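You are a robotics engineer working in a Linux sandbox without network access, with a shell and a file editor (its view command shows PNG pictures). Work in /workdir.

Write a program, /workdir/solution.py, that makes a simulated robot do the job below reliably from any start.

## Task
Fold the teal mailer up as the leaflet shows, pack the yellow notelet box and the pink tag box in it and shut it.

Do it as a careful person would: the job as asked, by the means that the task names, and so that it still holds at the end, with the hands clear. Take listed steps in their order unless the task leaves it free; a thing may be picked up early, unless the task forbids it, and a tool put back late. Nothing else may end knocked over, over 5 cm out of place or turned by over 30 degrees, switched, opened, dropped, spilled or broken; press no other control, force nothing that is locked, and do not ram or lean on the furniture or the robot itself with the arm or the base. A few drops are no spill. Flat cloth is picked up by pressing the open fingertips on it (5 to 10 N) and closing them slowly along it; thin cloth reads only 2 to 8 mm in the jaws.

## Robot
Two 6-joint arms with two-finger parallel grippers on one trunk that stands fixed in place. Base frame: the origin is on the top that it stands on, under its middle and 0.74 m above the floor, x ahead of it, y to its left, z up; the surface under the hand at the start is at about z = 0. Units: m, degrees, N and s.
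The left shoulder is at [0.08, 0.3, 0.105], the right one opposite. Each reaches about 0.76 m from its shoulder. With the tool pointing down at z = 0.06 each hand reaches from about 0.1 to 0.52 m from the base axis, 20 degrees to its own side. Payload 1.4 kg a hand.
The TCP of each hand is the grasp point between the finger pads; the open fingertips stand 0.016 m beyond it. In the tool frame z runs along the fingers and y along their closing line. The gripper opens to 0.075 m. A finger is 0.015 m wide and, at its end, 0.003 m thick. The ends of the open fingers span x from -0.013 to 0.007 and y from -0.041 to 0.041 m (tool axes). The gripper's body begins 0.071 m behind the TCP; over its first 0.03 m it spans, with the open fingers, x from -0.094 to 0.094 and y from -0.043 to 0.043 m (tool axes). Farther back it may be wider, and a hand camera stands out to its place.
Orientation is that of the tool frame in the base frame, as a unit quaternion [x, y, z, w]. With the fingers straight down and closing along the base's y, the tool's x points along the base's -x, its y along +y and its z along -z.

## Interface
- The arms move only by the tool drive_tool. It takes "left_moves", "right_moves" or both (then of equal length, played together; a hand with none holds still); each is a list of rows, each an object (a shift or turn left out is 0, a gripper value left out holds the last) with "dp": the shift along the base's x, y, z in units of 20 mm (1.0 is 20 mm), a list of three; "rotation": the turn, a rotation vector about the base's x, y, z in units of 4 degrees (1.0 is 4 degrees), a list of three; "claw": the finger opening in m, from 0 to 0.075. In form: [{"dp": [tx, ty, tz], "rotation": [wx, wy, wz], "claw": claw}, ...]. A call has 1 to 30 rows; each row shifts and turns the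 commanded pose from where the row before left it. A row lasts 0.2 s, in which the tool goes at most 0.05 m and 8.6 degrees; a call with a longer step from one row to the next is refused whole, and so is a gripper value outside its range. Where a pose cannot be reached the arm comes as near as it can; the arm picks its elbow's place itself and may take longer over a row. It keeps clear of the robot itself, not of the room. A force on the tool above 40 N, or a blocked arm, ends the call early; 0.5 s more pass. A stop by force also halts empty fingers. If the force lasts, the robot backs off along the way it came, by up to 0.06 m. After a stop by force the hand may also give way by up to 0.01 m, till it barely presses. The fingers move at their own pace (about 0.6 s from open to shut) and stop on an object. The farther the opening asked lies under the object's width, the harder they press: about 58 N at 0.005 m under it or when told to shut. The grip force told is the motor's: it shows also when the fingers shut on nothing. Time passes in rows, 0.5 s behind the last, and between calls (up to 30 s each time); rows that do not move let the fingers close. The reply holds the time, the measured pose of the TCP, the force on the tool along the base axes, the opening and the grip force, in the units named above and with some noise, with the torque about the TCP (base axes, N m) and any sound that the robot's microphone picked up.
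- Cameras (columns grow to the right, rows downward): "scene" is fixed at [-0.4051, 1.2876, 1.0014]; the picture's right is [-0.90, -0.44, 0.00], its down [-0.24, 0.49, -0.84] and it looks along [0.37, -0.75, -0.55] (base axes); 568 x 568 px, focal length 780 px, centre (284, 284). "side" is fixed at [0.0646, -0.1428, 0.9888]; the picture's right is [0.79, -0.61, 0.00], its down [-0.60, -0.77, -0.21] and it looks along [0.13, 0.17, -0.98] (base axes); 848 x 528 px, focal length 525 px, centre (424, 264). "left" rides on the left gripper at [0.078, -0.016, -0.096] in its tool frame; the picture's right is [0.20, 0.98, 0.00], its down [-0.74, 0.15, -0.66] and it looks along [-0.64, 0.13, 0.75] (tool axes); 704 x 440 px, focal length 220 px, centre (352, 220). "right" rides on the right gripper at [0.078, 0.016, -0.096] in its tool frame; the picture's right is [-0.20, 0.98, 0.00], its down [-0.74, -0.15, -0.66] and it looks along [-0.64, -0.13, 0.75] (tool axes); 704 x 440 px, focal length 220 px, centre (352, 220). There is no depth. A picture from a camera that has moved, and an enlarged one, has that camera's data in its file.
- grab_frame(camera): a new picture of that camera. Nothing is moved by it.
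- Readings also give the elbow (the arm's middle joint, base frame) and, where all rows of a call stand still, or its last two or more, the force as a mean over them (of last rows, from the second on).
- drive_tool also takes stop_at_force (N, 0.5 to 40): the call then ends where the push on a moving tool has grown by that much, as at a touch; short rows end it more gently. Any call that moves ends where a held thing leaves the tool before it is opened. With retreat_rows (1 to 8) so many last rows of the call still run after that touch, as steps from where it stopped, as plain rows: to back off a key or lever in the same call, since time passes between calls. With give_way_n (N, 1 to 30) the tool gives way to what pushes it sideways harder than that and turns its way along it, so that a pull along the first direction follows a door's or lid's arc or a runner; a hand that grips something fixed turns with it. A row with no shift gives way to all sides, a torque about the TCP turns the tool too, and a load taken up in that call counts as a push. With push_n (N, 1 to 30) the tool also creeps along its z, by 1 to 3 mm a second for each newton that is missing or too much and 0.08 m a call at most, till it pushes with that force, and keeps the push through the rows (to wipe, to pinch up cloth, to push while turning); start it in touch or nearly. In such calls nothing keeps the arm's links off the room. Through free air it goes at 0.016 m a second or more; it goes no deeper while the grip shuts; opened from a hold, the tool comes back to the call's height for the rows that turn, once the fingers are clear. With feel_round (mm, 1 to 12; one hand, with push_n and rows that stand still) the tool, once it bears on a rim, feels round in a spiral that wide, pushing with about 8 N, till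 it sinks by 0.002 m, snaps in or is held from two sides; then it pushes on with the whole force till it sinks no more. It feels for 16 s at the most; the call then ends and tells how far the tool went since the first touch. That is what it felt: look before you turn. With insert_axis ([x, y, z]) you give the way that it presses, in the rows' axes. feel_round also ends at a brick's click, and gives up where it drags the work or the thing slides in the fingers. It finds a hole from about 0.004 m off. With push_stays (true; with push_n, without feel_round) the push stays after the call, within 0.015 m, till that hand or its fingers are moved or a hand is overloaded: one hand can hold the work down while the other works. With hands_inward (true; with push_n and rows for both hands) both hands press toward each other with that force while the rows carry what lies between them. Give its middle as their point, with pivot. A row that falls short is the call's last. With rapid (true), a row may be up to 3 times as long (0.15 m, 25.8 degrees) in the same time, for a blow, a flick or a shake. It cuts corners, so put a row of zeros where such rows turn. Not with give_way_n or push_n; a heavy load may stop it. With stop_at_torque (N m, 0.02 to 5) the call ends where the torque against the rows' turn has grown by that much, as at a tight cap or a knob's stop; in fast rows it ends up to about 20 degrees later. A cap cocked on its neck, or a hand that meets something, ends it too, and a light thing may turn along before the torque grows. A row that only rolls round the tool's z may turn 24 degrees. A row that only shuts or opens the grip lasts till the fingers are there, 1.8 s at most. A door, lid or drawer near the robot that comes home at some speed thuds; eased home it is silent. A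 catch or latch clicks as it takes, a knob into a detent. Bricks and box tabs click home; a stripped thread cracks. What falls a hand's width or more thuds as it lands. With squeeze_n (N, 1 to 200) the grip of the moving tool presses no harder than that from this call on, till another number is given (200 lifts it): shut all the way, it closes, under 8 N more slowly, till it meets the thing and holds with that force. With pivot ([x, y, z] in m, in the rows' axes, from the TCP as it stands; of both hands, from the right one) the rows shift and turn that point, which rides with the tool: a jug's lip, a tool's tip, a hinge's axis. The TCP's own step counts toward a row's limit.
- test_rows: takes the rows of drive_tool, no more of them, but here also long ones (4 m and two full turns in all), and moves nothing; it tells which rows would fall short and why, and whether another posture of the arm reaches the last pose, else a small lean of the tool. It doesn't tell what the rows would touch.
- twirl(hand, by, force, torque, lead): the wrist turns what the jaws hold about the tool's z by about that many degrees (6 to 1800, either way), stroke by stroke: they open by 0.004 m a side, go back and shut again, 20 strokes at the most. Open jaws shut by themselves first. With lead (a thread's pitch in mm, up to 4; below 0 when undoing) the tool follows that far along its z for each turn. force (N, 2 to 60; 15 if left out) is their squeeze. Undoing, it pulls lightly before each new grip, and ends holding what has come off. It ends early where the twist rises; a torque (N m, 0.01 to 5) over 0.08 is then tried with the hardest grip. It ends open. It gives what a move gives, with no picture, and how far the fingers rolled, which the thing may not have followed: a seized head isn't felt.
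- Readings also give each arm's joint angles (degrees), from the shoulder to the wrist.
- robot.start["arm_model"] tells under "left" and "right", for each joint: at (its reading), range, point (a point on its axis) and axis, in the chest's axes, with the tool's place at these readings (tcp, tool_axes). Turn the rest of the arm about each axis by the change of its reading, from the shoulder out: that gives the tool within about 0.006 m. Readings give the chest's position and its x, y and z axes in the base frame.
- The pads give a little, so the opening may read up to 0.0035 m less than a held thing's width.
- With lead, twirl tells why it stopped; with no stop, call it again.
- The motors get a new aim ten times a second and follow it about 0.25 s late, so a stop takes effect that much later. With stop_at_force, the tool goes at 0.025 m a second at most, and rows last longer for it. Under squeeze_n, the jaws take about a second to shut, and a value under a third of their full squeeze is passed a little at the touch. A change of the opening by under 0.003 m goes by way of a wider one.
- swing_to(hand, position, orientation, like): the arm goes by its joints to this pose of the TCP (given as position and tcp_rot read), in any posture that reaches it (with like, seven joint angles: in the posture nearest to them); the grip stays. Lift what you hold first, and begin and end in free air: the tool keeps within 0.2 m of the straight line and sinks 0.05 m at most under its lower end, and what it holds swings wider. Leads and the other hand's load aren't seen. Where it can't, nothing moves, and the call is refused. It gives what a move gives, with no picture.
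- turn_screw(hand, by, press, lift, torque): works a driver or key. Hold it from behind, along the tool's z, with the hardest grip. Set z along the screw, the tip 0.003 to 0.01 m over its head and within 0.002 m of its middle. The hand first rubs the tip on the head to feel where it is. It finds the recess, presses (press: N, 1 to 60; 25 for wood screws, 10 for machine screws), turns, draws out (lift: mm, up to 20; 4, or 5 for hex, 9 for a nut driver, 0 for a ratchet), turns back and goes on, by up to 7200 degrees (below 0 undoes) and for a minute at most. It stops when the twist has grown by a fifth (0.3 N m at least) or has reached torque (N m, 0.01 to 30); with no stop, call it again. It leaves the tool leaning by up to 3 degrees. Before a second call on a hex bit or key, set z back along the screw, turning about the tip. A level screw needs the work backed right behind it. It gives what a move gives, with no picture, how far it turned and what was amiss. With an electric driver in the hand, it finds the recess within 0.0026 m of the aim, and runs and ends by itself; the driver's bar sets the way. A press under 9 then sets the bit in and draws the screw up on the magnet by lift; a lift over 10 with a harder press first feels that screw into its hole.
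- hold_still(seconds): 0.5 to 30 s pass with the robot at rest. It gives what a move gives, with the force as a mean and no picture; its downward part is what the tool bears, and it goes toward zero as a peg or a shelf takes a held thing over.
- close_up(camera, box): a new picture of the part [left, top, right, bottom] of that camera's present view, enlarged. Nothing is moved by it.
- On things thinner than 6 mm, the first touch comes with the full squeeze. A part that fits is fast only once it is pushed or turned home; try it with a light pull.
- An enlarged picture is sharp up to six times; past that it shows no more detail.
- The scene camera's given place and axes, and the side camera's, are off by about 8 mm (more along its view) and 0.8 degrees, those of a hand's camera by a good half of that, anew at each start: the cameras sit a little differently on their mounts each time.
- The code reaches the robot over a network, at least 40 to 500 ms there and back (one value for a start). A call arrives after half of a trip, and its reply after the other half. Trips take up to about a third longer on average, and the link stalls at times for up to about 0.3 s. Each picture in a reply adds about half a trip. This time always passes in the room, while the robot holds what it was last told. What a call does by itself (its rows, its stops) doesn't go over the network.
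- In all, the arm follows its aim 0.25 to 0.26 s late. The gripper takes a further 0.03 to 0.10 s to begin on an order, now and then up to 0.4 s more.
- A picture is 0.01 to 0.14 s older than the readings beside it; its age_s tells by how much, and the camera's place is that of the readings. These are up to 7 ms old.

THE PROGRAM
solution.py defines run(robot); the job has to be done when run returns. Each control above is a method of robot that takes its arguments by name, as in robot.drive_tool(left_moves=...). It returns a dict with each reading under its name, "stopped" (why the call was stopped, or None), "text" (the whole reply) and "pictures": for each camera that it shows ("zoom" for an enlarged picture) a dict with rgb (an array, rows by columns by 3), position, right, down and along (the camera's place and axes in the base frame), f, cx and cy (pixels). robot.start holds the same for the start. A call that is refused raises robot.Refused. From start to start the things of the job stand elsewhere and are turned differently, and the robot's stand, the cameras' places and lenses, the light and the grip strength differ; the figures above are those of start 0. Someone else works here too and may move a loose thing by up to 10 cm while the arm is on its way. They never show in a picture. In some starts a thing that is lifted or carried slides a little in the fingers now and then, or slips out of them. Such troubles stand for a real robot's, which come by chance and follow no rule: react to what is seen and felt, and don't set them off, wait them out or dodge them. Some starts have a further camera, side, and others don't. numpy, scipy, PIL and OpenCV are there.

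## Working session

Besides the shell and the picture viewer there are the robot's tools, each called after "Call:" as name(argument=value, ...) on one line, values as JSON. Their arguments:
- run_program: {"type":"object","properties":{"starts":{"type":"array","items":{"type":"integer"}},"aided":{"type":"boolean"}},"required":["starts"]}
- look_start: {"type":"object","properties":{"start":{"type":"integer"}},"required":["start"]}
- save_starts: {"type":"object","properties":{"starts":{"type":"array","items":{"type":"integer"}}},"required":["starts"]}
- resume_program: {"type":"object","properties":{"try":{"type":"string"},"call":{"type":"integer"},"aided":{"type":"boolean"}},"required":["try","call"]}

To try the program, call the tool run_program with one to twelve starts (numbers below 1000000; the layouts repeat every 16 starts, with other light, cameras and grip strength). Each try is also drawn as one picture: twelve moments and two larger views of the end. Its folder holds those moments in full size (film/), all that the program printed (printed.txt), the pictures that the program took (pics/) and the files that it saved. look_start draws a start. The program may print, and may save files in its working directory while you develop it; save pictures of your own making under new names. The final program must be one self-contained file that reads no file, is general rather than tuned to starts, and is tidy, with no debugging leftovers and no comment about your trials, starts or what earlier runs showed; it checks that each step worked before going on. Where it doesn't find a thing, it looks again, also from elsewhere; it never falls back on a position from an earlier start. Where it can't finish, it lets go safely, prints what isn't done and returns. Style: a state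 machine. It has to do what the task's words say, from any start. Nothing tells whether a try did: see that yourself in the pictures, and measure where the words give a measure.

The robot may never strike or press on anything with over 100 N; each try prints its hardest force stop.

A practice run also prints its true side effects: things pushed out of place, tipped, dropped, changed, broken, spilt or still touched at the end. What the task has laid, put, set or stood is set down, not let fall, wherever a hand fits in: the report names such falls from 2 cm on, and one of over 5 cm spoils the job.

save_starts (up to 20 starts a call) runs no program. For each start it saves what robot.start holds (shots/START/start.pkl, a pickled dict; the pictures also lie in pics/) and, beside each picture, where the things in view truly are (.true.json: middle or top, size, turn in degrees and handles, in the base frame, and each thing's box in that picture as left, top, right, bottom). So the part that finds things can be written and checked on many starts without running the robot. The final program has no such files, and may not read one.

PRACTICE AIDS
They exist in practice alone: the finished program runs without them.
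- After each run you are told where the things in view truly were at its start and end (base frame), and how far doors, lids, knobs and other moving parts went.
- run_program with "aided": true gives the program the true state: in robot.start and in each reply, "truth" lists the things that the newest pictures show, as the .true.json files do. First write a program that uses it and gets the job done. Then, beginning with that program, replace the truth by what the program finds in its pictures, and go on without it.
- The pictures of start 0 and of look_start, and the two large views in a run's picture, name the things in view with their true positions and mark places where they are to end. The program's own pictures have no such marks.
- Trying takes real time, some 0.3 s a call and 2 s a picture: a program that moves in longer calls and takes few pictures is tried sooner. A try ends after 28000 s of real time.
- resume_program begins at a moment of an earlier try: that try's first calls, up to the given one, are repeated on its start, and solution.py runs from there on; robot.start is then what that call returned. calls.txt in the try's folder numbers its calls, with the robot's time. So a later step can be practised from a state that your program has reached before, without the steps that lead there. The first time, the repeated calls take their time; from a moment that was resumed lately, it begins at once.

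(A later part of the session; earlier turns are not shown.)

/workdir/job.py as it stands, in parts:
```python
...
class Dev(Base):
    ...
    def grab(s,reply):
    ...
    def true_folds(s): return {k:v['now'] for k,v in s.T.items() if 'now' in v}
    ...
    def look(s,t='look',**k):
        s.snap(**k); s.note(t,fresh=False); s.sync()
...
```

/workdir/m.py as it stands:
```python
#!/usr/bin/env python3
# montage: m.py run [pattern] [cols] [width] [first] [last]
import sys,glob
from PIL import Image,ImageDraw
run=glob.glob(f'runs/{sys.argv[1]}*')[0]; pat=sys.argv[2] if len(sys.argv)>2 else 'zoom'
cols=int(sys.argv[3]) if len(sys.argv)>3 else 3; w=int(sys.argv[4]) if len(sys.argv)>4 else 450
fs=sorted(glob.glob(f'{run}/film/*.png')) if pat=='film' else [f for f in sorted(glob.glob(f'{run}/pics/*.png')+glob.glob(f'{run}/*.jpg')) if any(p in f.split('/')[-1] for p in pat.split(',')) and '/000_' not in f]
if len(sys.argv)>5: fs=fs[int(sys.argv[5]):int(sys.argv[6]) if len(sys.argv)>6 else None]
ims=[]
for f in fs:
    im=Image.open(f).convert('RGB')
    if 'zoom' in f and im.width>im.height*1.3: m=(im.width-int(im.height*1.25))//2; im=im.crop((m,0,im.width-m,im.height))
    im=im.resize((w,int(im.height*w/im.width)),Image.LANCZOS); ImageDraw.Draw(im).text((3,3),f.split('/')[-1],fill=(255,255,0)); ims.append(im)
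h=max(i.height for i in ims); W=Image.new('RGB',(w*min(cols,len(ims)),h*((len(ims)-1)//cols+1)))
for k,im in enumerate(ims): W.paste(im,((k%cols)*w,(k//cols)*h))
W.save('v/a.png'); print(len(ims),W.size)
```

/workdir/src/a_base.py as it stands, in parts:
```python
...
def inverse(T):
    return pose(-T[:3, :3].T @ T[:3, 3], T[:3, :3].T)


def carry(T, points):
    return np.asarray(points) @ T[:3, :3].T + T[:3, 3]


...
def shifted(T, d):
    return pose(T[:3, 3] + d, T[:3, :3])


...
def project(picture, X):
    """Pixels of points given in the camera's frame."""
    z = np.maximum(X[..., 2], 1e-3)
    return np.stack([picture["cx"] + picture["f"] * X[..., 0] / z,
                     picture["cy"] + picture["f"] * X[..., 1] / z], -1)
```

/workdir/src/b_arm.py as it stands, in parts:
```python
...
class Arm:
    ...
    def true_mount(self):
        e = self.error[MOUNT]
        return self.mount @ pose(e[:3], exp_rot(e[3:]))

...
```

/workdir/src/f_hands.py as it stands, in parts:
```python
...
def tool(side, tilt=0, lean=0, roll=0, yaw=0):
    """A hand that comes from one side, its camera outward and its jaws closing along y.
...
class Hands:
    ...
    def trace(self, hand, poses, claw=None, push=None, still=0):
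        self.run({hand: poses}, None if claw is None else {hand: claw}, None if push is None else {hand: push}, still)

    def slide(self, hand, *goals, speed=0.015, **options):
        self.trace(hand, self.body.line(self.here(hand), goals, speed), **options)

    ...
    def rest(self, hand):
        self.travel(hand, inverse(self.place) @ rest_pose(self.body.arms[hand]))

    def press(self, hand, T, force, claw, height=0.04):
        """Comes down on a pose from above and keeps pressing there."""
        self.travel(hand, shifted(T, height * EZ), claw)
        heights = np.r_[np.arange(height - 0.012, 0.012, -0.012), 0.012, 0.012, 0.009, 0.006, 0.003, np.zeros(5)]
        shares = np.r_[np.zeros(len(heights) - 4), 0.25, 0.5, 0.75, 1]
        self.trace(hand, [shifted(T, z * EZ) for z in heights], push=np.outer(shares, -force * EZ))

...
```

Call:
resume_program(try="020_start15", call=39, aided=true)

```text
start 15: the program ran to its end; ended at 128 s after 30 calls; force stops 0; side effects: order box is still touched; picture: runs/027_start15/film.png
truly, at the start (base frame, m): teal mailer middle [0.217, 0.009, 0.002], turned 87.0 degrees; yellow notelet box middle [0.201, -0.343, 0.009], turned 94.0 degrees; teal mailer inside top [0.213, 0.009, 0.003], turned 87.0 degrees; pink tag box middle [0.238, 0.41, 0.009], turned -61.0 degrees; teal mailer left front ear middle [0.295, -0.105, 0.002], turned to -0.0 degrees (shut 90.0, open 0.0); teal mailer left inner wall middle [0.207, -0.172, 0.002], turned to 0.0 degrees (shut 90.0, open 0.0); teal mailer left wall top middle [0.209, -0.14, 0.002], turned to 0.0 degrees (shut 90.0, open 0.0); teal mailer left outer wall middle [0.21, -0.108, 0.002], turned to -0.0 degrees (shut 90.0, open 0.0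); teal mailer right inner wall middle [0.228, 0.191, 0.002], turned to 0.0 degrees (shut 90.0, open 0.0); teal mailer front wall middle [0.302, 0.004, 0.002], turned to 0.0 degrees (shut 90.0, open 0.0); teal mailer right wall top middle [0.226, 0.159, 0.002], turned to 0.0 degrees (shut 90.0, open 0.0); teal mailer left back ear middle [0.127, -0.096, 0.002], turned to 0.0 degrees (shut 90.0, open 0.0); second type tray middle [0.195, 0.3, -0.202], turned 90.0 degrees; teal mailer right outer wall middle [0.224, 0.126, 0.002], turned to -0.0 degrees (shut 90.0, open 0.0); teal mailer right front ear middle [0.308, 0.114, 0.002], turned to -0.0 degrees (shut 90.0, open 0.0); teal mailer right back ear middle [0.14, 0.124, 0.002], turned to 0.0 degrees (shut 90.0, open 0.0)
truly, at the end (base frame, m): teal mailer middle [0.218, 0.011, 0.002], turned 87.0 degrees; yellow notelet box middle [0.201, -0.343, 0.009], turned 94.0 degrees; teal mailer inside top [0.214, 0.011, 0.003], turned 87.0 degrees; pink tag box middle [0.238, 0.41, 0.009], turned -61.0 degrees; teal mailer front wall middle [0.303, 0.006, 0.002], turned to 0.1 degrees (shut 90.0, open 0.0); teal mailer back wall middle [0.132, 0.015, 0.002], turned to 0.0 degrees (shut 90.0, open 0.0); teal mailer right front ear middle [0.308, 0.116, 0.002], turned to 0.0 degrees (shut 90.0, open 0.0); teal mailer right outer wall middle [0.224, 0.128, 0.002], turned to 0.0 degrees (shut 90.0, open 0.0); teal mailer right back ear middle [0.14, 0.125, 0.002], turned to 0.0 degrees (shut 90.0, open 0.0); teal mailer left back ear middle [0.127, -0.094, 0.002], turned to 0.0 degrees (shut 90.0, open 0.0); teal mailer left outer wall middle [0.211, -0.107, 0.002], turned to 0.0 degrees (shut 90.0, open 0.0); teal mailer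 right wall top middle [0.226, 0.16, 0.002], turned to -0.0 degrees (shut 90.0, open 0.0); teal mailer lid middle [0.048, 0.02, 0.002], turned to -0.0 degrees (shut 90.0, open 0.0); teal mailer left front ear middle [0.296, -0.104, 0.002], turned to 0.0 degrees (shut 90.0, open 0.0); teal mailer right lid wing middle [0.053, 0.118, 0.002], turned to 0.0 degrees (shut 90.0, open 0.0); teal mailer right inner wall middle [0.228, 0.192, 0.002], turned to -0.0 degrees (shut 90.0, open 0.0)
truly, parts that move: teal mailer left front ear turns from 90 (shut) to 0 (open) degrees: -0 at the start, -0 to -0 on the way, 0 at the end; teal mailer left inner wall turns from 90 (shut) to 0 (open) degrees: 0 at the start, 0 to 0 on the way, 0 at the end; teal mailer left wall top turns from 90 (shut) to 0 (open) degrees: 0 at the start, 0 to 0 on the way, -0 at the end; teal mailer left outer wall turns from 90 (shut) to 0 (open) degrees: -0 at the start, -0 to -0 on the way, 0 at the end; teal mailer right inner wall turns from 90 (shut) to 0 (open) degrees: 0 at the start, 0 to 0 on the way, -0 at the end; teal mailer front wall turns from 90 (shut) to 0 (open) degrees: 0 at the start, 0 to 13.8 on the way, 0.1 at the end; teal mailer right wall top turns from 90 (shut) to 0 (open) degrees: 0 at the start, 0 to 0 on the way, -0 at the end; teal mailer left back ear turns from 90 (shut) to 0 (open) degrees: 0 at the start, 0 to 0 on the way, 0 at the end
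82s look |  B 0,0,-0
down [  0.6 -68.6   1.1] [-2.1  1.5  8.4] -0.0 [-0.4  2.   1.6 -2.1  0.3  0.5] [-0.8  1.   1.  -1.   1.   0.1]
free 0 [  0.9 -65.3   1.1] [ 2.5  1.9 -1. ] -0.0 [ 0.1  1.2 -1.3  1.2 -1.2  0.8] [ 0.1  1.  -1.   1.  -1.   1. ]
free 3 [  0.4 -65.5   4.1] [ 2.2  3.4 -0.7] -0.0 [ 0.2  1.  -1.   0.8  0.2 -0.5] [ 0.3  1.  -1.   1.   0.  -1. ]
free 6 [  1.6 -66.1   7.4] [ 1.   1.5 -0.3] -0.0 [ 0.3  0.2 -0.7  0.6  0.8  1.1] [ 0.5  0.3 -1.   1.   1.   1. ]
free 9 [ -1.5 -65.    7.2] [-0.   0.4 -1. ] -0.0 [ 0.1 -1.1 -1.   0.1 -0.6 -0.5] [ 0.1 -1.  -1.   0.1 -1.  -1. ]
free 12 [  1.8 -65.9  11.5] [ 0.5  0.7 -0.7] -0.0 [ 0.2 -1.3 -0.7  0.7  1.   1.2] [ 0.3 -1.  -1.   1.   1.   1. ]
free 15 [ -1.6 -64.4  12.1] [ 0.3 -0.5 -1.2] -0.0 [ 0.2 -1.4 -0.9  0.2 -0.6 -0.6] [ 0.5 -1.  -1.   0.2 -1.  -0.6]
free 12 [  1.9 -66.9   8.8] [-2.2 -1.6  0.6] -0.0 [ 0.1 -1.3  0.8 -0.9  0.7  0.8] [ 0. -1.  1. -1.  1.  1.]
free 9 [ -1.9 -65.4   6.4] [-2.6 -1.5 -0.4] -0.0 [ 0.1 -1.   0.8 -0.7 -0.8 -0.9] [ 0.2 -1.   1.  -1.  -1.  -1. ]
free 6 [  3.  -66.3   4.2] [0.4 0.3 0.2] -0.0 [ 0.  -0.4  0.6 -0.5  0.8  1.1] [-0.2 -0.4  1.  -0.6  1.   1. ]
down [  0.6 -67.6   1.5] [-1.4  0.2  7.4] -0.0 [ 0.1  2.1  1.5 -1.9  0.2  0.4] [ 0.2  1.   1.  -1.   1.   1. ]
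seat [ -1.1 -52.7   1.4] [-2.  -9.5  5.8] -0.0 [ 2.   0.7  2.7  6.2 -7.7  2.7] [ 1. -1.  1. -1. -1.  1.]
0.0 up0 [ -0.7 -52.3   4.5] [ 0.6 -9.5 -1.3] 2.9 [ 2.3 -1.4  0.6  9.7 -5.4  1.8] [ 1.  -1.  -1.   1.   1.  -0.8]
3.4 up0 [ -0.8 -52.7   6.5] [ 0.2 -9.5 -2. ] 4.5 [ 2.4 -1.5  0.5 10.  -5.4  3.4] [ 1. -1. -1.  1.  1.  1.]
5.5 up0 [ -0.9 -52.    8.1] [-0.7 -8.7 -2.5] 6.4 [ 2.3 -1.6  0.5  9.8 -5.4  2. ] [ 1.  -1.  -1.   1.   1.  -0.5]
7.3 up0.5 [ -1.1 -52.5  10.5] [-0.1 -8.6 -2.9] 8.4 [ 2.3 -1.6  0.3 10.2 -5.4  3.3] [ 1. -1. -1.  1.  1.  1.]
9.8 up0.5 [ -0.9 -51.5  11. ] [-0.4 -8.  -3.5] 9.2 [ 2.3 -1.8  0.2 10.1 -5.3  2.1] [ 1.  -1.  -1.   1.   1.  -0.4]
10.5 up1.0 [ -0.8 -51.8  12.8] [ 0.3 -9.  -3.4] 10.8 [ 2.3 -1.8  0.2 10.2 -5.4  3.4] [ 1. -1. -1.  1.  1.  1.]
12.4 up1.5 [ -1.  -51.2  15.2] [-0.2 -8.2 -3.2] 13.2 [ 2.2 -2.   0.4  9.9 -5.2  2.3] [ 1. -1. -1.  1.  1.  0.]
15.0 up1.5 [ -0.5 -51.1  15.8] [-0.8 -9.2 -2.8] 13.8 [ 2.3 -2.   0.2 10.3 -5.3  3.4] [ 1.  -1.  -0.8  1.   1.   1. ]
15.7 up2.0 [ 10.  -17.5  18.4] [ 0.6 -4.6 -3.2] 0.1 [ 0.8 -1.8 -0.3  4.4 -2.9  0.8] [ 1.  -1.  -0.7  1.   0.6  0.1]
end [ -1.6 -72.9  34.1] [ 2.4  1.8 -1.3] 0.1 [-0.4  0.9 -0.5 -1.1  0.8 -0.6] [-1.  1. -1. -1.  1. -1.]
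```

```bash
cd /workdir && cat > solution.py <<'EOF'
import sys; sys.path.insert(0,'/workdir')
from job import *
def run(robot):
  j=Dev(robot,'020_start15/state.pkl'); j.look()
  hand,side,u,tilt,yaw='left',1,28,0,0
  H=at((u,30,2),tool(-1,32,-12))
  j.rest(hand); j.press('right',H,17,0.0)
  fold=np.array([u,-END_FOLD,0]); out=-EY
  def cam(): r=robot.grab_frame(camera='left'); j.grab(r)
  opening,lean=0.075,5
  R=tool(side,tilt,lean)
  pad=lambda a,r,dz=0: at(fold+r*(out*cos(a)+EZ*sin(a))+dz*EZ,R,out,opening)
  def say(t):
        j.grab(j.body.reply); A=j.body.arms[hand]; F=j.place[:3,:3].T@A.force; a=j.true_folds().get('front wall')
        print(t,j.tip(hand,out)-fold,F,a,'N %.1f T %.1f'%(-F[1]*cos(a)+(F[2]+.7)*sin(a),-(F[2]+.7)*cos(a)-F[1]*sin(a)),j.tilt,j.tip('right'))
  N=14
  j.press(hand,pad(0,66,-2),3,opening); say('down'); cam()
  sh=np.array([0.2,0.35,0.5,0.65,0.8,0.9,1,1])
  j.run({hand:[pad(0,58+d,-2) for d in (6,3,0,-2,-4,-6,-8,-8)],'right':[H]},pushes={hand:np.outer(sh,-N*out)-2*EZ,'right':np.outer(sh,5*out)-17*EZ},still=1); say('seat')
  t=j.tip(hand,out)-fold; r=t@out; z0=t[2]; up=1
  for k in range(22):
      t=j.tip(hand,out)-fold; a=np.degrees(np.arctan2(t[2]-z0,t@out+58-r))
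      A=[a+2,a+4,a+6]
      j.trace(hand,[shifted(pad(x,58,z0),(r-58)*out*MM) for x in A],still=1,push=[up*(EZ*cos(a)-out*sin(a))-N*(out*cos(a)+EZ*sin(a)) for x in A]); say(f'{a:.1f} up{up}')
      t=j.tip(hand,out)-fold; a2=np.degrees(np.arctan2(t[2]-z0,t@out+58-r))
      if a2<a+3: up+=0.7
      if a2>50 or np.hypot(t@out+58-r,t[2])<48: break
  cam()
  j.slide(hand,pad(25,85))
  say('end')
EOF
```

```text
(no output)
```

Call:
resume_program(try="020_start15", call=39, aided=true)

```text
start 15: the program crashed; ended at 103 s after 10 calls; force stops 0; side effects: order box is still touched; order box front is still touched; picture: runs/028_start15/film.png
truly, at the start (base frame, m): teal mailer middle [0.217, 0.009, 0.002], turned 87.0 degrees; yellow notelet box middle [0.201, -0.343, 0.009], turned 94.0 degrees; teal mailer inside top [0.213, 0.009, 0.003], turned 87.0 degrees; pink tag box middle [0.238, 0.41, 0.009], turned -61.0 degrees; teal mailer left front ear middle [0.295, -0.105, 0.002], turned to -0.0 degrees (shut 90.0, open 0.0); teal mailer left inner wall middle [0.207, -0.172, 0.002], turned to 0.0 degrees (shut 90.0, open 0.0); teal mailer left wall top middle [0.209, -0.14, 0.002], turned to 0.0 degrees (shut 90.0, open 0.0); teal mailer left outer wall middle [0.21, -0.108, 0.002], turned to -0.0 degrees (shut 90.0, open 0.0); teal mailer right inner wall middle [0.228, 0.191, 0.002], turned to 0.0 degrees (shut 90.0, open 0.0); teal mailer front wall middle [0.302, 0.004, 0.002], turned to 0.0 degrees (shut 90.0, open 0.0); teal mailer right wall top middle [0.226, 0.159, 0.002], turned to 0.0 degrees (shut 90.0, open 0.0); teal mailer left back ear middle [0.127, -0.096, 0.002], turned to 0.0 degrees (shut 90.0, open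 0.0); second type tray middle [0.195, 0.3, -0.202], turned 90.0 degrees; teal mailer right outer wall middle [0.224, 0.126, 0.002], turned to -0.0 degrees (shut 90.0, open 0.0); teal mailer right front ear middle [0.308, 0.114, 0.002], turned to -0.0 degrees (shut 90.0, open 0.0); teal mailer right back ear middle [0.14, 0.124, 0.002], turned to 0.0 degrees (shut 90.0, open 0.0)
truly, at the end (base frame, m): teal mailer middle [0.217, 0.01, 0.002], turned 87.0 degrees; yellow notelet box middle [0.201, -0.343, 0.009], turned 94.0 degrees; teal mailer inside top [0.213, 0.01, 0.003], turned 87.0 degrees; pink tag box middle [0.238, 0.41, 0.009], turned -61.0 degrees; teal mailer front wall middle [0.302, 0.005, 0.005], turned to 6.6 degrees (shut 90.0, open 0.0); teal mailer back wall middle [0.132, 0.015, 0.002], turned to 0.0 degrees (shut 90.0, open 0.0); teal mailer right front ear middle [0.307, 0.115, 0.005], turned to 0.0 degrees (shut 90.0, open 0.0); teal mailer right outer wall middle [0.224, 0.127, 0.002], turned to 0.0 degrees (shut 90.0, open 0.0); teal mailer right back ear middle [0.139, 0.125, 0.002], turned to 0.0 degrees (shut 90.0, open 0.0); teal mailer left front ear middle [0.295, -0.104, 0.005], turned to -0.0 degrees (shut 90.0, open 0.0); teal mailer left back ear middle [0.127, -0.095, 0.002], turned to 0.0 degrees (shut 90.0, open 0.0); teal mailer left outer wall middle [0.211, -0.107, 0.002], turned to 0.0 degrees (shut 90.0, open 0.0); teal mailer right wall top middle [0.226, 0.16, 0.002], turned to -0.0 degrees (shut 90.0, open 0.0); teal mailer lid middle [0.048, 0.02, 0.002], turned to -0.0 degrees (shut 90.0, open 0.0); teal mailer right lid wing middle [0.053, 0.118, 0.002], turned to 0.0 degrees (shut 90.0, open 0.0); teal mailer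 left wall top middle [0.209, -0.139, 0.002], turned to -0.0 degrees (shut 90.0, open 0.0)
truly, parts that move: teal mailer left front ear turns from 90 (shut) to 0 (open) degrees: -0 at the start, -0 to -0 on the way, -0 at the end; teal mailer left inner wall turns from 90 (shut) to 0 (open) degrees: 0 at the start, 0 to 0 on the way, 0 at the end; teal mailer left wall top turns from 90 (shut) to 0 (open) degrees: 0 at the start, 0 to 0 on the way, -0 at the end; teal mailer left outer wall turns from 90 (shut) to 0 (open) degrees: -0 at the start, -0 to -0 on the way, 0 at the end; teal mailer right inner wall turns from 90 (shut) to 0 (open) degrees: 0 at the start, 0 to 0 on the way, -0 at the end; teal mailer front wall turns from 90 (shut) to 0 (open) degrees: 0 at the start, 0 to 6.6 on the way, 6.6 at the end; teal mailer right wall top turns from 90 (shut) to 0 (open) degrees: 0 at the start, 0 to 0 on the way, -0 at the end; teal mailer left back ear turns from 90 (shut) to 0 (open) degrees: 0 at the start, 0 to 0 on the way, 0 at the end
82s look |  B 0,0,-0
down [  0.8 -68.7   0.8] [-2.4  1.1  8.5] 0.0 N -1.1 T -9.2 0 [21.7 34.7 -4.3]
seat [ -2.2 -50.4   1.5] [ -0.1 -17.2   5.4] -0.0 N 17.2 T -6.1 0 [23.  30.3  0.4]
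0.0 up1 [ -1.6 -50.3   7.9] [  1.6 -13.4  -1.8] 6.6 N 13.2 T 2.6 0 [23.1 30.6  0.4]
Traceback (most recent call last):
  File "solution.py", line 24, in run
    j.trace(hand,[shifted(pad(x,58,z0),(r-58)*out*MM) for x in A],still=1,push=[up*(EZ*cos(a)-out*sin(a))-N*(out*cos(a)+EZ*sin(a)) for x in A]); say(f'{a:.1f} up{up}')
    ~~~~~~~^^^^^^^^^^^^^^^^^^^^^^^^^^^^^^^^^^^^^^^^^^^^^^^^^^^^^^^^^^^^^^^^^^^^^^^^^^^^^^^^^^^^^^^^^^^^^^^^^^^^^^^^^^^^^^^^^^^^^^^^^^^^^^^^^^^^
  File "/workdir/src/f_hands.py", line 79, in trace
    self.run({hand: poses}, None if claw is None else {hand: claw}, None if push is None else {hand: push}, still)
    ~~~~~~~~^^^^^^^^^^^^^^^^^^^^^^^^^^^^^^^^^^^^^^^^^^^^^^^^^^^^^^^^^^^^^^^^^^^^^^^^^^^^^^^^^^^^^^^^^^^^^^^^^^^^^^
  File "/workdir/src/f_hands.py", line 76, in run
    raise Trouble(why)
lab.Trouble: left hand out of reach, approached as far as the arm can: row 2 (row 2: the arm would meet the other arm; short by 0.006 m and 1.0 degrees)
```

```bash
cd /workdir && sed -i "s/H=at((u,30,2),tool(-1,32,-12))/H=at((u,44,2),tool(-1,40,-22))/; s/  N=14/  N=13/" solution.py
```

```text
(no output)
```

Call:
resume_program(try="020_start15", call=39, aided=true)

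```text
start 15: the program ran to its end; ended at 112 s after 16 calls; force stops 0; side effects: order box is still touched; picture: runs/029_start15/film.png
truly, at the start (base frame, m): teal mailer middle [0.217, 0.009, 0.002], turned 87.0 degrees; yellow notelet box middle [0.201, -0.343, 0.009], turned 94.0 degrees; teal mailer inside top [0.213, 0.009, 0.003], turned 87.0 degrees; pink tag box middle [0.238, 0.41, 0.009], turned -61.0 degrees; teal mailer left front ear middle [0.295, -0.105, 0.002], turned to -0.0 degrees (shut 90.0, open 0.0); teal mailer left inner wall middle [0.207, -0.172, 0.002], turned to 0.0 degrees (shut 90.0, open 0.0); teal mailer left wall top middle [0.209, -0.14, 0.002], turned to 0.0 degrees (shut 90.0, open 0.0); teal mailer left outer wall middle [0.21, -0.108, 0.002], turned to -0.0 degrees (shut 90.0, open 0.0); teal mailer right inner wall middle [0.228, 0.191, 0.002], turned to 0.0 degrees (shut 90.0, open 0.0); teal mailer front wall middle [0.302, 0.004, 0.002], turned to 0.0 degrees (shut 90.0, open 0.0); teal mailer right wall top middle [0.226, 0.159, 0.002], turned to 0.0 degrees (shut 90.0, open 0.0); teal mailer left back ear middle [0.127, -0.096, 0.002], turned to 0.0 degrees (shut 90.0, open 0.0); second type tray middle [0.195, 0.3, -0.202], turned 90.0 degrees; teal mailer right outer wall middle [0.224, 0.126, 0.002], turned to -0.0 degrees (shut 90.0, open 0.0); teal mailer right front ear middle [0.308, 0.114, 0.002], turned to -0.0 degrees (shut 90.0, open 0.0); teal mailer right back ear middle [0.14, 0.124, 0.002], turned to 0.0 degrees (shut 90.0, open 0.0)
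truly, at the end (base frame, m): teal mailer middle [0.211, 0.011, 0.002], turned 88.0 degrees; yellow notelet box middle [0.201, -0.343, 0.009], turned 94.0 degrees; teal mailer inside top [0.207, 0.011, 0.003], turned 88.0 degrees; pink tag box middle [0.238, 0.41, 0.009], turned -61.0 degrees; teal mailer back wall middle [0.126, 0.014, 0.002], turned to 0.1 degrees (shut 90.0, open 0.0); teal mailer front wall middle [0.297, 0.009, 0.002], turned to 0.0 degrees (shut 90.0, open 0.0); teal mailer right front ear middle [0.299, 0.118, 0.002], turned to 0.1 degrees (shut 90.0, open 0.0); teal mailer right back ear middle [0.13, 0.123, 0.002], turned to 0.3 degrees (shut 90.0, open 0.0); teal mailer right outer wall middle [0.215, 0.129, 0.002], turned to 0.2 degrees (shut 90.0, open 0.0); teal mailer left back ear middle [0.124, -0.096, 0.002], turned to 0.1 degrees (shut 90.0, open 0.0); teal mailer lid middle [0.042, 0.016, 0.002], turned to -0.1 degrees (shut 90.0, open 0.0); teal mailer left outer wall middle [0.208, -0.106, 0.002], turned to 0.2 degrees (shut 90.0, open 0.0); teal mailer left front ear middle [0.292, -0.101, 0.002], turned to 0.1 degrees (shut 90.0, open 0.0); teal mailer right wall top middle [0.216, 0.161, 0.002], turned to -0.0 degrees (shut 90.0, open 0.0); teal mailer right lid wing middle [0.044, 0.114, 0.002], turned to 0.1 degrees (shut 90.0, open 0.0); teal mailer left wall top middle [0.207, -0.139, 0.002], turned to -0.0 degrees (shut 90.0, open 0.0)
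truly, parts that move: teal mailer left front ear turns from 90 (shut) to 0 (open) degrees: -0 at the start, -0 to 0.1 on the way, 0.1 at the end; teal mailer left inner wall turns from 90 (shut) to 0 (open) degrees: 0 at the start, 0 to 0 on the way, 0 at the end; teal mailer left wall top turns from 90 (shut) to 0 (open) degrees: 0 at the start, 0 to 0 on the way, -0 at the end; teal mailer left outer wall turns from 90 (shut) to 0 (open) degrees: -0 at the start, -0 to 0.3 on the way, 0.2 at the end; teal mailer right inner wall turns from 90 (shut) to 0 (open) degrees: 0 at the start, 0 to 0 on the way, -0 at the end; teal mailer front wall turns from 90 (shut) to 0 (open) degrees: 0 at the start, 0 to 11.6 on the way, 0 at the end; teal mailer right wall top turns from 90 (shut) to 0 (open) degrees: 0 at the start, 0 to 0 on the way, -0 at the end; teal mailer left back ear turns from 90 (shut) to 0 (open) degrees: 0 at the start, 0 to 0.1 on the way, 0.1 at the end
82s look |  B 0,0,-0
down [  0.9 -68.6   1. ] [-1.6  2.   7.8] -0.0 N -2.0 T -8.5 0 [24.9 42.8 -4.5]
seat [ -1.2 -50.5   1.3] [ -0.6 -14.5   5.9] -0.0 N 14.5 T -6.6 0 [22.  39.6 -0.1]
0.0 up1 [  1.5 -44.6   7.8] [  0.4 -11.3  -2.8] 6.2 N 11.0 T 3.3 0 [20.5 42.4 -0.2]
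7.0 up1 [  1.7 -44.3  10.8] [  2.7 -12.7  -2.5] 9.2 N 12.2 T 3.8 0 [21.1 42.4  0.4]
10.4 up1 [  1.9 -44.6  12. ] [  1.  -11.5  -2.7] 9.7 N 11.0 T 3.9 0 [21.2 42.7  0.3]
11.5 up1.7 [  1.6 -44.   12.4] [  1.9 -12.8  -2.1] 10.3 N 12.4 T 3.7 0 [21.  42.7  0.7]
12.1 up2.4 [  1.7 -43.9  14.2] [  0.6 -13.2  -2. ] 11.6 N 12.7 T 3.9 0 [21.  42.7  0.7]
14.0 up3.0999999999999996 [ 8.9  7.4 19.4] [-1.1 -0.5  0.3] -0.0 N 0.5 T -1.0 0 [20.7 43.   0.4]
end [ -1.1 -81.8  38.2] [ 2.8  3.1 -0.1] 0.0 N -3.1 T -0.6 0 [20.8 43.3  0.4]
```

```bash
cd /workdir && cat > solution.py <<'EOF'
import sys; sys.path.insert(0,'/workdir')
from job import *
def run(robot):
  j=Dev(robot,'020_start15/state.pkl'); j.look()
  hand,side,u,tilt,yaw='left',1,72,0,0
  H=at((u,30,-6),tool(-1,40,-22))
  j.rest(hand); j.press('right',H,15,0.0)
  fold=np.array([u,-END_FOLD,0]); out=-EY
  opening,lean=0.075,5
  R=tool(side,tilt,lean)
  def cam():
      A=j.body.arms[hand]; c=robot.start['pictures'].get(hand) or dict(f=220,cx=352,cy=220)
      X=carry(inverse(A.true_mount()),TIP_POINT+EY*np.sign(R[:,1]@out)*opening/2); p=project(c,X)
      r=robot.close_up(camera=hand,box=[int(p[0]-30),int(p[1]-30),int(p[0]+30),int(p[1]+20)]); j.grab(r)
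  pad=lambda a,r,dz=0: at(fold+r*(out*cos(a)+EZ*sin(a))+dz*EZ,R,out,opening)
  def say(t):
        j.grab(j.body.reply); A=j.body.arms[hand]; F=j.place[:3,:3].T@A.force; a=j.true_folds().get('front wall',0)
        print(t,j.tip(hand,out)-fold,F,a,'N %.1f T %.1f'%(-F[1]*cos(a)+(F[2]+.7)*sin(a),-(F[2]+.7)*cos(a)-F[1]*sin(a)),j.tilt,j.tip('right'))
  N=9
  j.press(hand,pad(0,66,-2),3,opening); say('down'); cam()
  j.trace(hand,[pad(0,58+d,-2) for d in (6,4,2,0,0,0)],push=np.outer([0.3,0.5,0.7,0.9,1,1],-9*out)-2*EZ,still=1); say('seat'); cam()
  t=j.tip(hand,out)-fold; r=t@out; z0=t[2]; up=2
  for k in range(7):
      t=j.tip(hand,out)-fold; a=np.degrees(np.arctan2(t[2]-z0,t@out+58-r))
      A=[a+2,a+4,a+6]
      j.trace(hand,[shifted(pad(x,58,z0),(r-58)*out*MM) for x in A],still=1,push=[up*EZ-N*out*cos(a) for x in A]); say(f'{a:.1f} up{up}'); cam()
      t=j.tip(hand,out)-fold; a2=np.degrees(np.arctan2(t[2]-z0,t@out+58-r))
      if a2>50 or np.hypot(t@out+58-r,t[2])<48: break
  j.slide(hand,pad(25,85))
  say('end')
EOF
```

```text
(no output)
```

Call:
resume_program(try="020_start15", call=39, aided=true)

```text
start 15: the program ran to its end; ended at 106 s after 14 calls; force stops 0; side effects: order box is still touched; picture: runs/030_start15/film.png
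truly, at the start (base frame, m): teal mailer middle [0.217, 0.009, 0.002], turned 87.0 degrees; yellow notelet box middle [0.201, -0.343, 0.009], turned 94.0 degrees; teal mailer inside top [0.213, 0.009, 0.003], turned 87.0 degrees; pink tag box middle [0.238, 0.41, 0.009], turned -61.0 degrees; teal mailer left front ear middle [0.295, -0.105, 0.002], turned to -0.0 degrees (shut 90.0, open 0.0); teal mailer left inner wall middle [0.207, -0.172, 0.002], turned to 0.0 degrees (shut 90.0, open 0.0); teal mailer left wall top middle [0.209, -0.14, 0.002], turned to 0.0 degrees (shut 90.0, open 0.0); teal mailer left outer wall middle [0.21, -0.108, 0.002], turned to -0.0 degrees (shut 90.0, open 0.0); teal mailer right inner wall middle [0.228, 0.191, 0.002], turned to 0.0 degrees (shut 90.0, open 0.0); teal mailer front wall middle [0.302, 0.004, 0.002], turned to 0.0 degrees (shut 90.0, open 0.0); teal mailer right wall top middle [0.226, 0.159, 0.002], turned to 0.0 degrees (shut 90.0, open 0.0); teal mailer left back ear middle [0.127, -0.096, 0.002], turned to 0.0 degrees (shut 90.0, open 0.0); second type tray middle [0.195, 0.3, -0.202], turned 90.0 degrees; teal mailer right outer wall middle [0.224, 0.126, 0.002], turned to -0.0 degrees (shut 90.0, open 0.0); teal mailer right front ear middle [0.308, 0.114, 0.002], turned to -0.0 degrees (shut 90.0, open 0.0); teal mailer right back ear middle [0.14, 0.124, 0.002], turned to 0.0 degrees (shut 90.0, open 0.0)
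truly, at the end (base frame, m): teal mailer middle [0.214, 0.012, 0.002], turned 88.0 degrees; yellow notelet box middle [0.201, -0.343, 0.009], turned 94.0 degrees; teal mailer inside top [0.21, 0.012, 0.003], turned 88.0 degrees; pink tag box middle [0.238, 0.41, 0.009], turned -61.0 degrees; teal mailer right outer wall middle [0.219, 0.13, 0.002], turned to 0.0 degrees (shut 90.0, open 0.0); teal mailer right front ear middle [0.302, 0.119, 0.002], turned to 0.0 degrees (shut 90.0, open 0.0); teal mailer right back ear middle [0.134, 0.125, 0.002], turned to 0.0 degrees (shut 90.0, open 0.0); teal mailer front wall middle [0.299, 0.009, 0.002], turned to 0.7 degrees (shut 90.0, open 0.0); teal mailer right wall top middle [0.22, 0.162, 0.002], turned to -0.0 degrees (shut 90.0, open 0.0); teal mailer back wall middle [0.128, 0.016, 0.002], turned to 0.0 degrees (shut 90.0, open 0.0); teal mailer right inner wall middle [0.221, 0.194, 0.002], turned to -0.0 degrees (shut 90.0, open 0.0); teal mailer right lid wing middle [0.048, 0.117, 0.002], turned to 0.0 degrees (shut 90.0, open 0.0); teal mailer lid middle [0.045, 0.019, 0.002], turned to -0.0 degrees (shut 90.0, open 0.0); teal mailer left front ear middle [0.294, -0.101, 0.002], turned to -0.0 degrees (shut 90.0, open 0.0); teal mailer left outer wall middle [0.209, -0.105, 0.002], turned to 0.2 degrees (shut 90.0, open 0.0); teal mailer left back ear middle [0.126, -0.094, 0.002], turned to 0.0 degrees (shut 90.0, open 0.0)
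truly, parts that move: teal mailer left front ear turns from 90 (shut) to 0 (open) degrees: -0 at the start, -0 to -0 on the way, -0 at the end; teal mailer left inner wall turns from 90 (shut) to 0 (open) degrees: 0 at the start, 0 to 0 on the way, 0 at the end; teal mailer left wall top turns from 90 (shut) to 0 (open) degrees: 0 at the start, 0 to 0 on the way, 0 at the end; teal mailer left outer wall turns from 90 (shut) to 0 (open) degrees: -0 at the start, -0 to 0.2 on the way, 0.2 at the end; teal mailer right inner wall turns from 90 (shut) to 0 (open) degrees: 0 at the start, 0 to 0 on the way, -0 at the end; teal mailer front wall turns from 90 (shut) to 0 (open) degrees: 0 at the start, 0 to 4.4 on the way, 0.7 at the end; teal mailer right wall top turns from 90 (shut) to 0 (open) degrees: 0 at the start, 0 to 0 on the way, -0 at the end; teal mailer left back ear turns from 90 (shut) to 0 (open) degrees: 0 at the start, 0 to 0 on the way, 0 at the end
82s look |  B 0,0,-0
down [  1.3 -67.3   0.6] [-1.3  1.3  8.4] 0.0 N -1.3 T -9.1 0 [77.9 24.8 -1.2]
seat [ -0.4 -53.1   0.8] [-0.  -8.4  5.6] 0.0 N 8.4 T -6.3 0 [77.8 24.5 -1.1]
0.0 up2 [  0.5 -49.    6. ] [-0.3 -8.3 -3. ] 4.4 N 8.1 T 2.9 0 [77.9 23.4 -0.8]
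5.5 up2 [ 14.5 -10.3  11.8] [-0.2 -4.9 -2.6] 0.7 N 4.9 T 2.0 0 [78.  24.1 -0.8]
end [ -0.5 -81.6  37.3] [ 1.6  1.6 -0.4] 0.7 N -1.6 T -0.3 0 [77.9 23.4 -0.8]
```

```bash
cd /workdir && python m.py 030 zoom 4 380 1
```

```text
4 (1520, 304)
```

View /workdir/v/a.png

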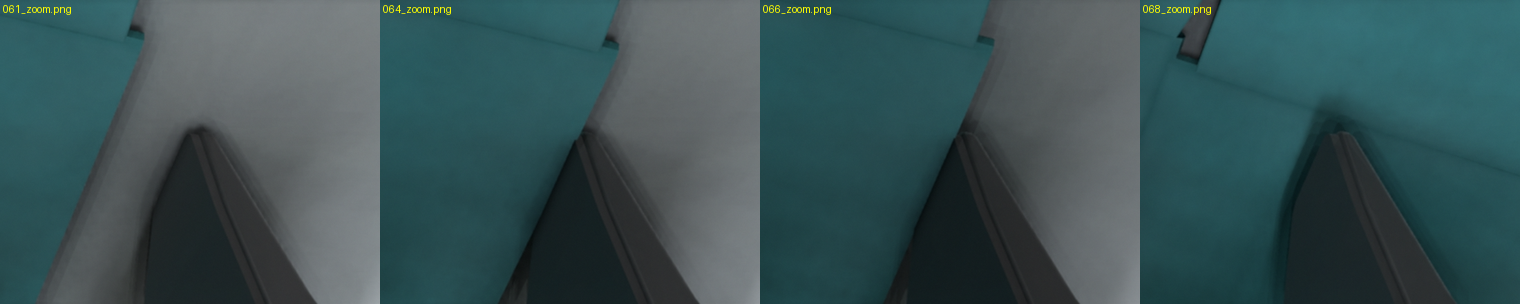

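```bash
cd /workdir && cat > solution.py <<'EOF'
import sys; sys.path.insert(0,'/workdir')
from job import *
def run(robot):
  j=Dev(robot,'020_start15/state.pkl'); j.look()
  hand,side,u,tilt,yaw='left',1,30,15,0
  H=at((u,44,-6),tool(-1,45,-15))
  j.rest(hand); j.press('right',H,15,0.0)
  fold=np.array([u,-END_FOLD,0]); out=-EY
  tilt=0
  def cam(): r=robot.grab_frame(camera='left'); j.grab(r)
  pad=lambda a,r,dz=0: at(fold+r*(out*cos(a)+EZ*sin(a))+dz*EZ,tool(side,tilt,-2-0.4*a))
  def say(t):
        j.grab(j.body.reply); A=j.body.arms[hand]; F=j.place[:3,:3].T@A.force; a=j.true_folds().get('front wall',0)
        print(t,j.tip(hand)-fold,F,a,'N %.1f T %.1f'%(-F[1]*cos(a)+(F[2]+.7)*sin(a),-(F[2]+.7)*cos(a)-F[1]*sin(a)),j.tilt,j.tip('right'))
  N=8
  j.press(hand,pad(0,69,-2),3,0.0); say('down'); cam()
  j.trace(hand,[pad(0,58+d,-2) for d in (8,6,4,2,0,0)],push=np.outer([0.3,0.5,0.7,0.9,1,1],-N*out)-2*EZ,still=1); say('seat')
  t=j.tip(hand)-fold; r=t@out; z0=t[2]; up=1
  for k in range(16):
      t=j.tip(hand)-fold; a=np.degrees(np.arctan2(t[2]-z0,t@out+58-r))
      A=[a+2,a+4,a+6]
      j.trace(hand,[shifted(pad(x,58,z0),(r-58)*out*MM) for x in A],still=1,push=[up*EZ-N*out*cos(a) for x in A]); say(f'{a:.1f} up{up}')
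      t=j.tip(hand)-fold; a2=np.degrees(np.arctan2(t[2]-z0,t@out+58-r))
      if a2>50 or np.hypot(t@out+58-r,t[2])<48: break
  j.slide(hand,pad(25,85))
  say('end')
EOF
```

```text
(no output)
```

Call:
resume_program(try="020_start15", call=39, aided=true)

```text
start 15: the program ran to its end; ended at 125 s after 25 calls; force stops 0; side effects: order box is still touched; picture: runs/031_start15/film.png
truly, at the start (base frame, m): teal mailer middle [0.217, 0.009, 0.002], turned 87.0 degrees; yellow notelet box middle [0.201, -0.343, 0.009], turned 94.0 degrees; teal mailer inside top [0.213, 0.009, 0.003], turned 87.0 degrees; pink tag box middle [0.238, 0.41, 0.009], turned -61.0 degrees; teal mailer left front ear middle [0.295, -0.105, 0.002], turned to -0.0 degrees (shut 90.0, open 0.0); teal mailer left inner wall middle [0.207, -0.172, 0.002], turned to 0.0 degrees (shut 90.0, open 0.0); teal mailer left wall top middle [0.209, -0.14, 0.002], turned to 0.0 degrees (shut 90.0, open 0.0); teal mailer left outer wall middle [0.21, -0.108, 0.002], turned to -0.0 degrees (shut 90.0, open 0.0); teal mailer right inner wall middle [0.228, 0.191, 0.002], turned to 0.0 degrees (shut 90.0, open 0.0); teal mailer front wall middle [0.302, 0.004, 0.002], turned to 0.0 degrees (shut 90.0, open 0.0); teal mailer right wall top middle [0.226, 0.159, 0.002], turned to 0.0 degrees (shut 90.0, open 0.0); teal mailer left back ear middle [0.127, -0.096, 0.002], turned to 0.0 degrees (shut 90.0, open 0.0); second type tray middle [0.195, 0.3, -0.202], turned 90.0 degrees; teal mailer right outer wall middle [0.224, 0.126, 0.002], turned to -0.0 degrees (shut 90.0, open 0.0); teal mailer right front ear middle [0.308, 0.114, 0.002], turned to -0.0 degrees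 (shut 90.0, open 0.0); teal mailer right back ear middle [0.14, 0.124, 0.002], turned to 0.0 degrees (shut 90.0, open 0.0)
truly, at the end (base frame, m): teal mailer middle [0.212, 0.012, 0.002], turned 88.0 degrees; yellow notelet box middle [0.201, -0.343, 0.009], turned 94.0 degrees; teal mailer inside top [0.208, 0.012, 0.003], turned 88.0 degrees; pink tag box middle [0.238, 0.41, 0.009], turned -61.0 degrees; teal mailer back wall middle [0.127, 0.015, 0.002], turned to 0.0 degrees (shut 90.0, open 0.0); teal mailer front wall middle [0.297, 0.009, 0.002], turned to -0.0 degrees (shut 90.0, open 0.0); teal mailer right outer wall middle [0.216, 0.129, 0.002], turned to 0.0 degrees (shut 90.0, open 0.0); teal mailer right back ear middle [0.132, 0.124, 0.002], turned to 0.0 degrees (shut 90.0, open 0.0); teal mailer right front ear middle [0.3, 0.119, 0.002], turned to 0.0 degrees (shut 90.0, open 0.0); teal mailer right wall top middle [0.217, 0.162, 0.002], turned to -0.0 degrees (shut 90.0, open 0.0); teal mailer lid middle [0.043, 0.017, 0.002], turned to -0.0 degrees (shut 90.0, open 0.0); teal mailer left back ear middle [0.125, -0.095, 0.002], turned to 0.0 degrees (shut 90.0, open 0.0); teal mailer left outer wall middle [0.208, -0.106, 0.002], turned to 0.3 degrees (shut 90.0, open 0.0); teal mailer left front ear middle [0.293, -0.101, 0.002], turned to -0.0 degrees (shut 90.0, open 0.0); teal mailer right lid wing middle [0.045, 0.116, 0.002], turned to 0.0 degrees (shut 90.0, open 0.0); teal mailer right inner wall middle [0.218, 0.193, 0.002], turned to -0.0 degrees (shut 90.0, open 0.0)
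truly, parts that move: teal mailer left front ear turns from 90 (shut) to 0 (open) degrees: -0 at the start, -0 to -0 on the way, -0 at the end; teal mailer left inner wall turns from 90 (shut) to 0 (open) degrees: 0 at the start, 0 to 0 on the way, 0 at the end; teal mailer left wall top turns from 90 (shut) to 0 (open) degrees: 0 at the start, 0 to 0 on the way, -0 at the end; teal mailer left outer wall turns from 90 (shut) to 0 (open) degrees: -0 at the start, -0 to 0.3 on the way, 0.3 at the end; teal mailer right inner wall turns from 90 (shut) to 0 (open) degrees: 0 at the start, 0 to 0 on the way, -0 at the end; teal mailer front wall turns from 90 (shut) to 0 (open) degrees: 0 at the start, 0 to 9.2 on the way, -0 at the end; teal mailer right wall top turns from 90 (shut) to 0 (open) degrees: 0 at the start, 0 to 0 on the way, -0 at the end; teal mailer left back ear turns from 90 (shut) to 0 (open) degrees: 0 at the start, 0 to 0 on the way, 0 at the end
82s look |  B 0,0,-0
down [ -1.7 -67.5   0.6] [-0.4  1.6  9.3] -0.0 N -1.6 T -10.0 0 [34.3 41.5 -4.5]
seat [ -2.7 -55.2   1.2] [-2.9 -9.4  5.8] -0.0 N 9.4 T -6.5 0 [34.3 41.5 -4.5]
0.0 up1 [ -2.2 -54.7   2.9] [ -1.1 -10.5   0.1] 0.5 N 10.5 T -0.7 0 [34.3 41.5 -4.5]
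1.7 up1 [ -1.1 -52.1   3.4] [-1.7 -9.7 -0.5] 1.4 N 9.7 T 0.0 0 [34.2 41.1 -4.5]
2.3 up1 [ -0.9 -52.    4.7] [ -2.2 -10.1   0.2] 2.6 N 10.2 T -0.4 0 [34.2 41.1 -4.5]
3.7 up1 [ -0.5 -51.9   5.7] [-2.7 -9.8 -0.2] 3.3 N 9.8 T 0.1 0 [34.2 41.1 -4.5]
4.8 up1 [ -0.6 -51.5   6.2] [-2.5 -9.8 -0.7] 3.8 N 9.7 T 0.6 0 [34.1 40.5 -4.5]
5.3 up1 [ -0.1 -51.1   6.4] [-2.1 -9.3 -0.9] 4.3 N 9.3 T 0.9 0 [34.1 40.5 -4.5]
5.5 up1 [ -0.  -51.2   7.7] [-3.  -9.5 -0.5] 4.9 N 9.5 T 0.6 0 [34.1 40.5 -4.5]
6.9 up1 [  0.5 -50.2   7.7] [-2.2 -9.7 -0.9] 5.3 N 9.7 T 1.1 0 [34.1 40.5 -4.5]
7.0 up1 [  0.5 -49.9   9.1] [-1.5 -9.8 -0.7] 6.4 N 9.7 T 1.1 0 [34.  40.2 -4.4]
8.6 up1 [  0.4 -49.4   9.3] [-1.4 -9.3 -0.9] 7.2 N 9.2 T 1.4 0 [34.  40.2 -4.4]
8.9 up1 [  0.5 -49.6   9.7] [-1.  -9.  -1.5] 7.2 N 8.8 T 1.9 0 [34.  40.2 -4.4]
9.3 up1 [  1.1 -49.5  10. ] [ -2.  -10.4  -0.8] 7.6 N 10.3 T 1.5 0 [34.  40.2 -4.4]
9.6 up1 [  1.2 -49.5  10.9] [-2.1 -8.3 -2. ] 8.6 N 8.0 T 2.5 0 [34.  40.2 -4.4]
10.6 up1 [  0.4 -49.2  11.2] [-1.9 -9.2 -1.2] 8.5 N 9.0 T 1.9 0 [34.  40.2 -4.4]
11.0 up1 [  0.7 -48.9  11.4] [-2.3 -9.5 -1.2] 8.5 N 9.4 T 1.9 0 [34.  40.2 -4.4]
11.2 up1 [  0.5 -48.9  11.9] [-1.6 -9.6 -1.5] 9.2 N 9.4 T 2.3 0 [34.  40.2 -4.4]
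end [  0.8 -79.3  38.1] [ 0.4  0.7 -0.8] -0.0 N -0.7 T 0.1 0 [34.  40.2 -4.4]
```

```bash
cd /workdir && sed -i 's/  N=8/  N=11/; s/z0=t\[2\]; up=1/z0=t[2]; up=2/; s/      if a2>50/      if a2<a+2.5: up+=0.5\n      if a2>50/' solution.py && cat > /workdir/rr.txt <<'EOF'
EOF
grep -n "up+=" solution.py
```

```text
24:      if a2<a+2.5: up+=0.5
```

Call:
resume_program(try="020_start15", call=39, aided=true)

```text
start 15: the program ran to its end; ended at 104 s after 10 calls; force stops 0; side effects: order box is still touched; picture: runs/032_start15/film.png
truly, at the start (base frame, m): teal mailer middle [0.217, 0.009, 0.002], turned 87.0 degrees; yellow notelet box middle [0.201, -0.343, 0.009], turned 94.0 degrees; teal mailer inside top [0.213, 0.009, 0.003], turned 87.0 degrees; pink tag box middle [0.238, 0.41, 0.009], turned -61.0 degrees; teal mailer left front ear middle [0.295, -0.105, 0.002], turned to -0.0 degrees (shut 90.0, open 0.0); teal mailer left inner wall middle [0.207, -0.172, 0.002], turned to 0.0 degrees (shut 90.0, open 0.0); teal mailer left wall top middle [0.209, -0.14, 0.002], turned to 0.0 degrees (shut 90.0, open 0.0); teal mailer left outer wall middle [0.21, -0.108, 0.002], turned to -0.0 degrees (shut 90.0, open 0.0); teal mailer right inner wall middle [0.228, 0.191, 0.002], turned to 0.0 degrees (shut 90.0, open 0.0); teal mailer front wall middle [0.302, 0.004, 0.002], turned to 0.0 degrees (shut 90.0, open 0.0); teal mailer right wall top middle [0.226, 0.159, 0.002], turned to 0.0 degrees (shut 90.0, open 0.0); teal mailer left back ear middle [0.127, -0.096, 0.002], turned to 0.0 degrees (shut 90.0, open 0.0); second type tray middle [0.195, 0.3, -0.202], turned 90.0 degrees; teal mailer right outer wall middle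 [0.224, 0.126, 0.002], turned to -0.0 degrees (shut 90.0, open 0.0); teal mailer right front ear middle [0.308, 0.114, 0.002], turned to -0.0 degrees (shut 90.0, open 0.0); teal mailer right back ear middle [0.14, 0.124, 0.002], turned to 0.0 degrees (shut 90.0, open 0.0)
truly, at the end (base frame, m): teal mailer middle [0.203, 0.012, 0.002], turned 88.0 degrees; yellow notelet box middle [0.201, -0.343, 0.009], turned 94.0 degrees; teal mailer inside top [0.199, 0.012, 0.003], turned 88.0 degrees; pink tag box middle [0.238, 0.41, 0.009], turned -61.0 degrees; teal mailer back wall middle [0.117, 0.015, 0.002], turned to 0.1 degrees (shut 90.0, open 0.0); teal mailer front wall middle [0.288, 0.009, 0.002], turned to 0.7 degrees (shut 90.0, open 0.0); teal mailer right outer wall middle [0.207, 0.13, 0.002], turned to 0.6 degrees (shut 90.0, open 0.0); teal mailer right back ear middle [0.123, 0.125, 0.002], turned to 0.0 degrees (shut 90.0, open 0.0); teal mailer right front ear middle [0.291, 0.119, 0.002], turned to 0.0 degrees (shut 90.0, open 0.0); teal mailer right wall top middle [0.208, 0.162, 0.002], turned to -0.0 degrees (shut 90.0, open 0.0); teal mailer left outer wall middle [0.198, -0.105, 0.002], turned to 0.3 degrees (shut 90.0, open 0.0); teal mailer lid middle [0.033, 0.019, 0.002], turned to 0.0 degrees (shut 90.0, open 0.0); teal mailer left back ear middle [0.114, -0.094, 0.002], turned to 0.0 degrees (shut 90.0, open 0.0); teal mailer left front ear middle [0.283, -0.101, 0.002], turned to 0.0 degrees (shut 90.0, open 0.0); teal mailer right inner wall middle [0.21, 0.194, 0.002], turned to -0.0 degrees (shut 90.0, open 0.0); teal mailer right lid wing middle [0.036, 0.117, 0.002], turned to 0.1 degrees (shut 90.0, open 0.0)
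truly, parts that move: teal mailer left front ear turns from 90 (shut) to 0 (open) degrees: -0 at the start, -0 to -0 on the way, 0 at the end; teal mailer left inner wall turns from 90 (shut) to 0 (open) degrees: 0 at the start, 0 to 0 on the way, 0 at the end; teal mailer left wall top turns from 90 (shut) to 0 (open) degrees: 0 at the start, 0 to 0 on the way, 0 at the end; teal mailer left outer wall turns from 90 (shut) to 0 (open) degrees: -0 at the start, -0 to 0.3 on the way, 0.3 at the end; teal mailer right inner wall turns from 90 (shut) to 0 (open) degrees: 0 at the start, 0 to 0 on the way, -0 at the end; teal mailer front wall turns from 90 (shut) to 0 (open) degrees: 0 at the start, 0 to 0.7 on the way, 0.7 at the end; teal mailer right wall top turns from 90 (shut) to 0 (open) degrees: 0 at the start, 0 to 0 on the way, -0 at the end; teal mailer left back ear turns from 90 (shut) to 0 (open) degrees: 0 at the start, 0 to 0 on the way, 0 at the end
82s look |  B 0,0,-0
down [ -2.4 -67.7   0.9] [-1.3  0.   8.6] -0.0 N -0.0 T -9.3 0 [36.  46.2 -4.4]
seat [ -3.6 -53.8   1. ] [ -0.  -10.2   5.8] 0.0 N 10.2 T -6.5 0 [36.  46.2 -4.4]
0.0 up2 [ -0.4 -39.1   3. ] [ -1.2 -11.    0. ] 0.7 N 11.0 T -0.6 0 [36.3 44.8 -3.7]
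end [ -0.1 -78.   30.6] [-0.1  0.7 -0.9] 0.7 N -0.7 T 0.2 0 [36.3 44.8 -3.7]
```

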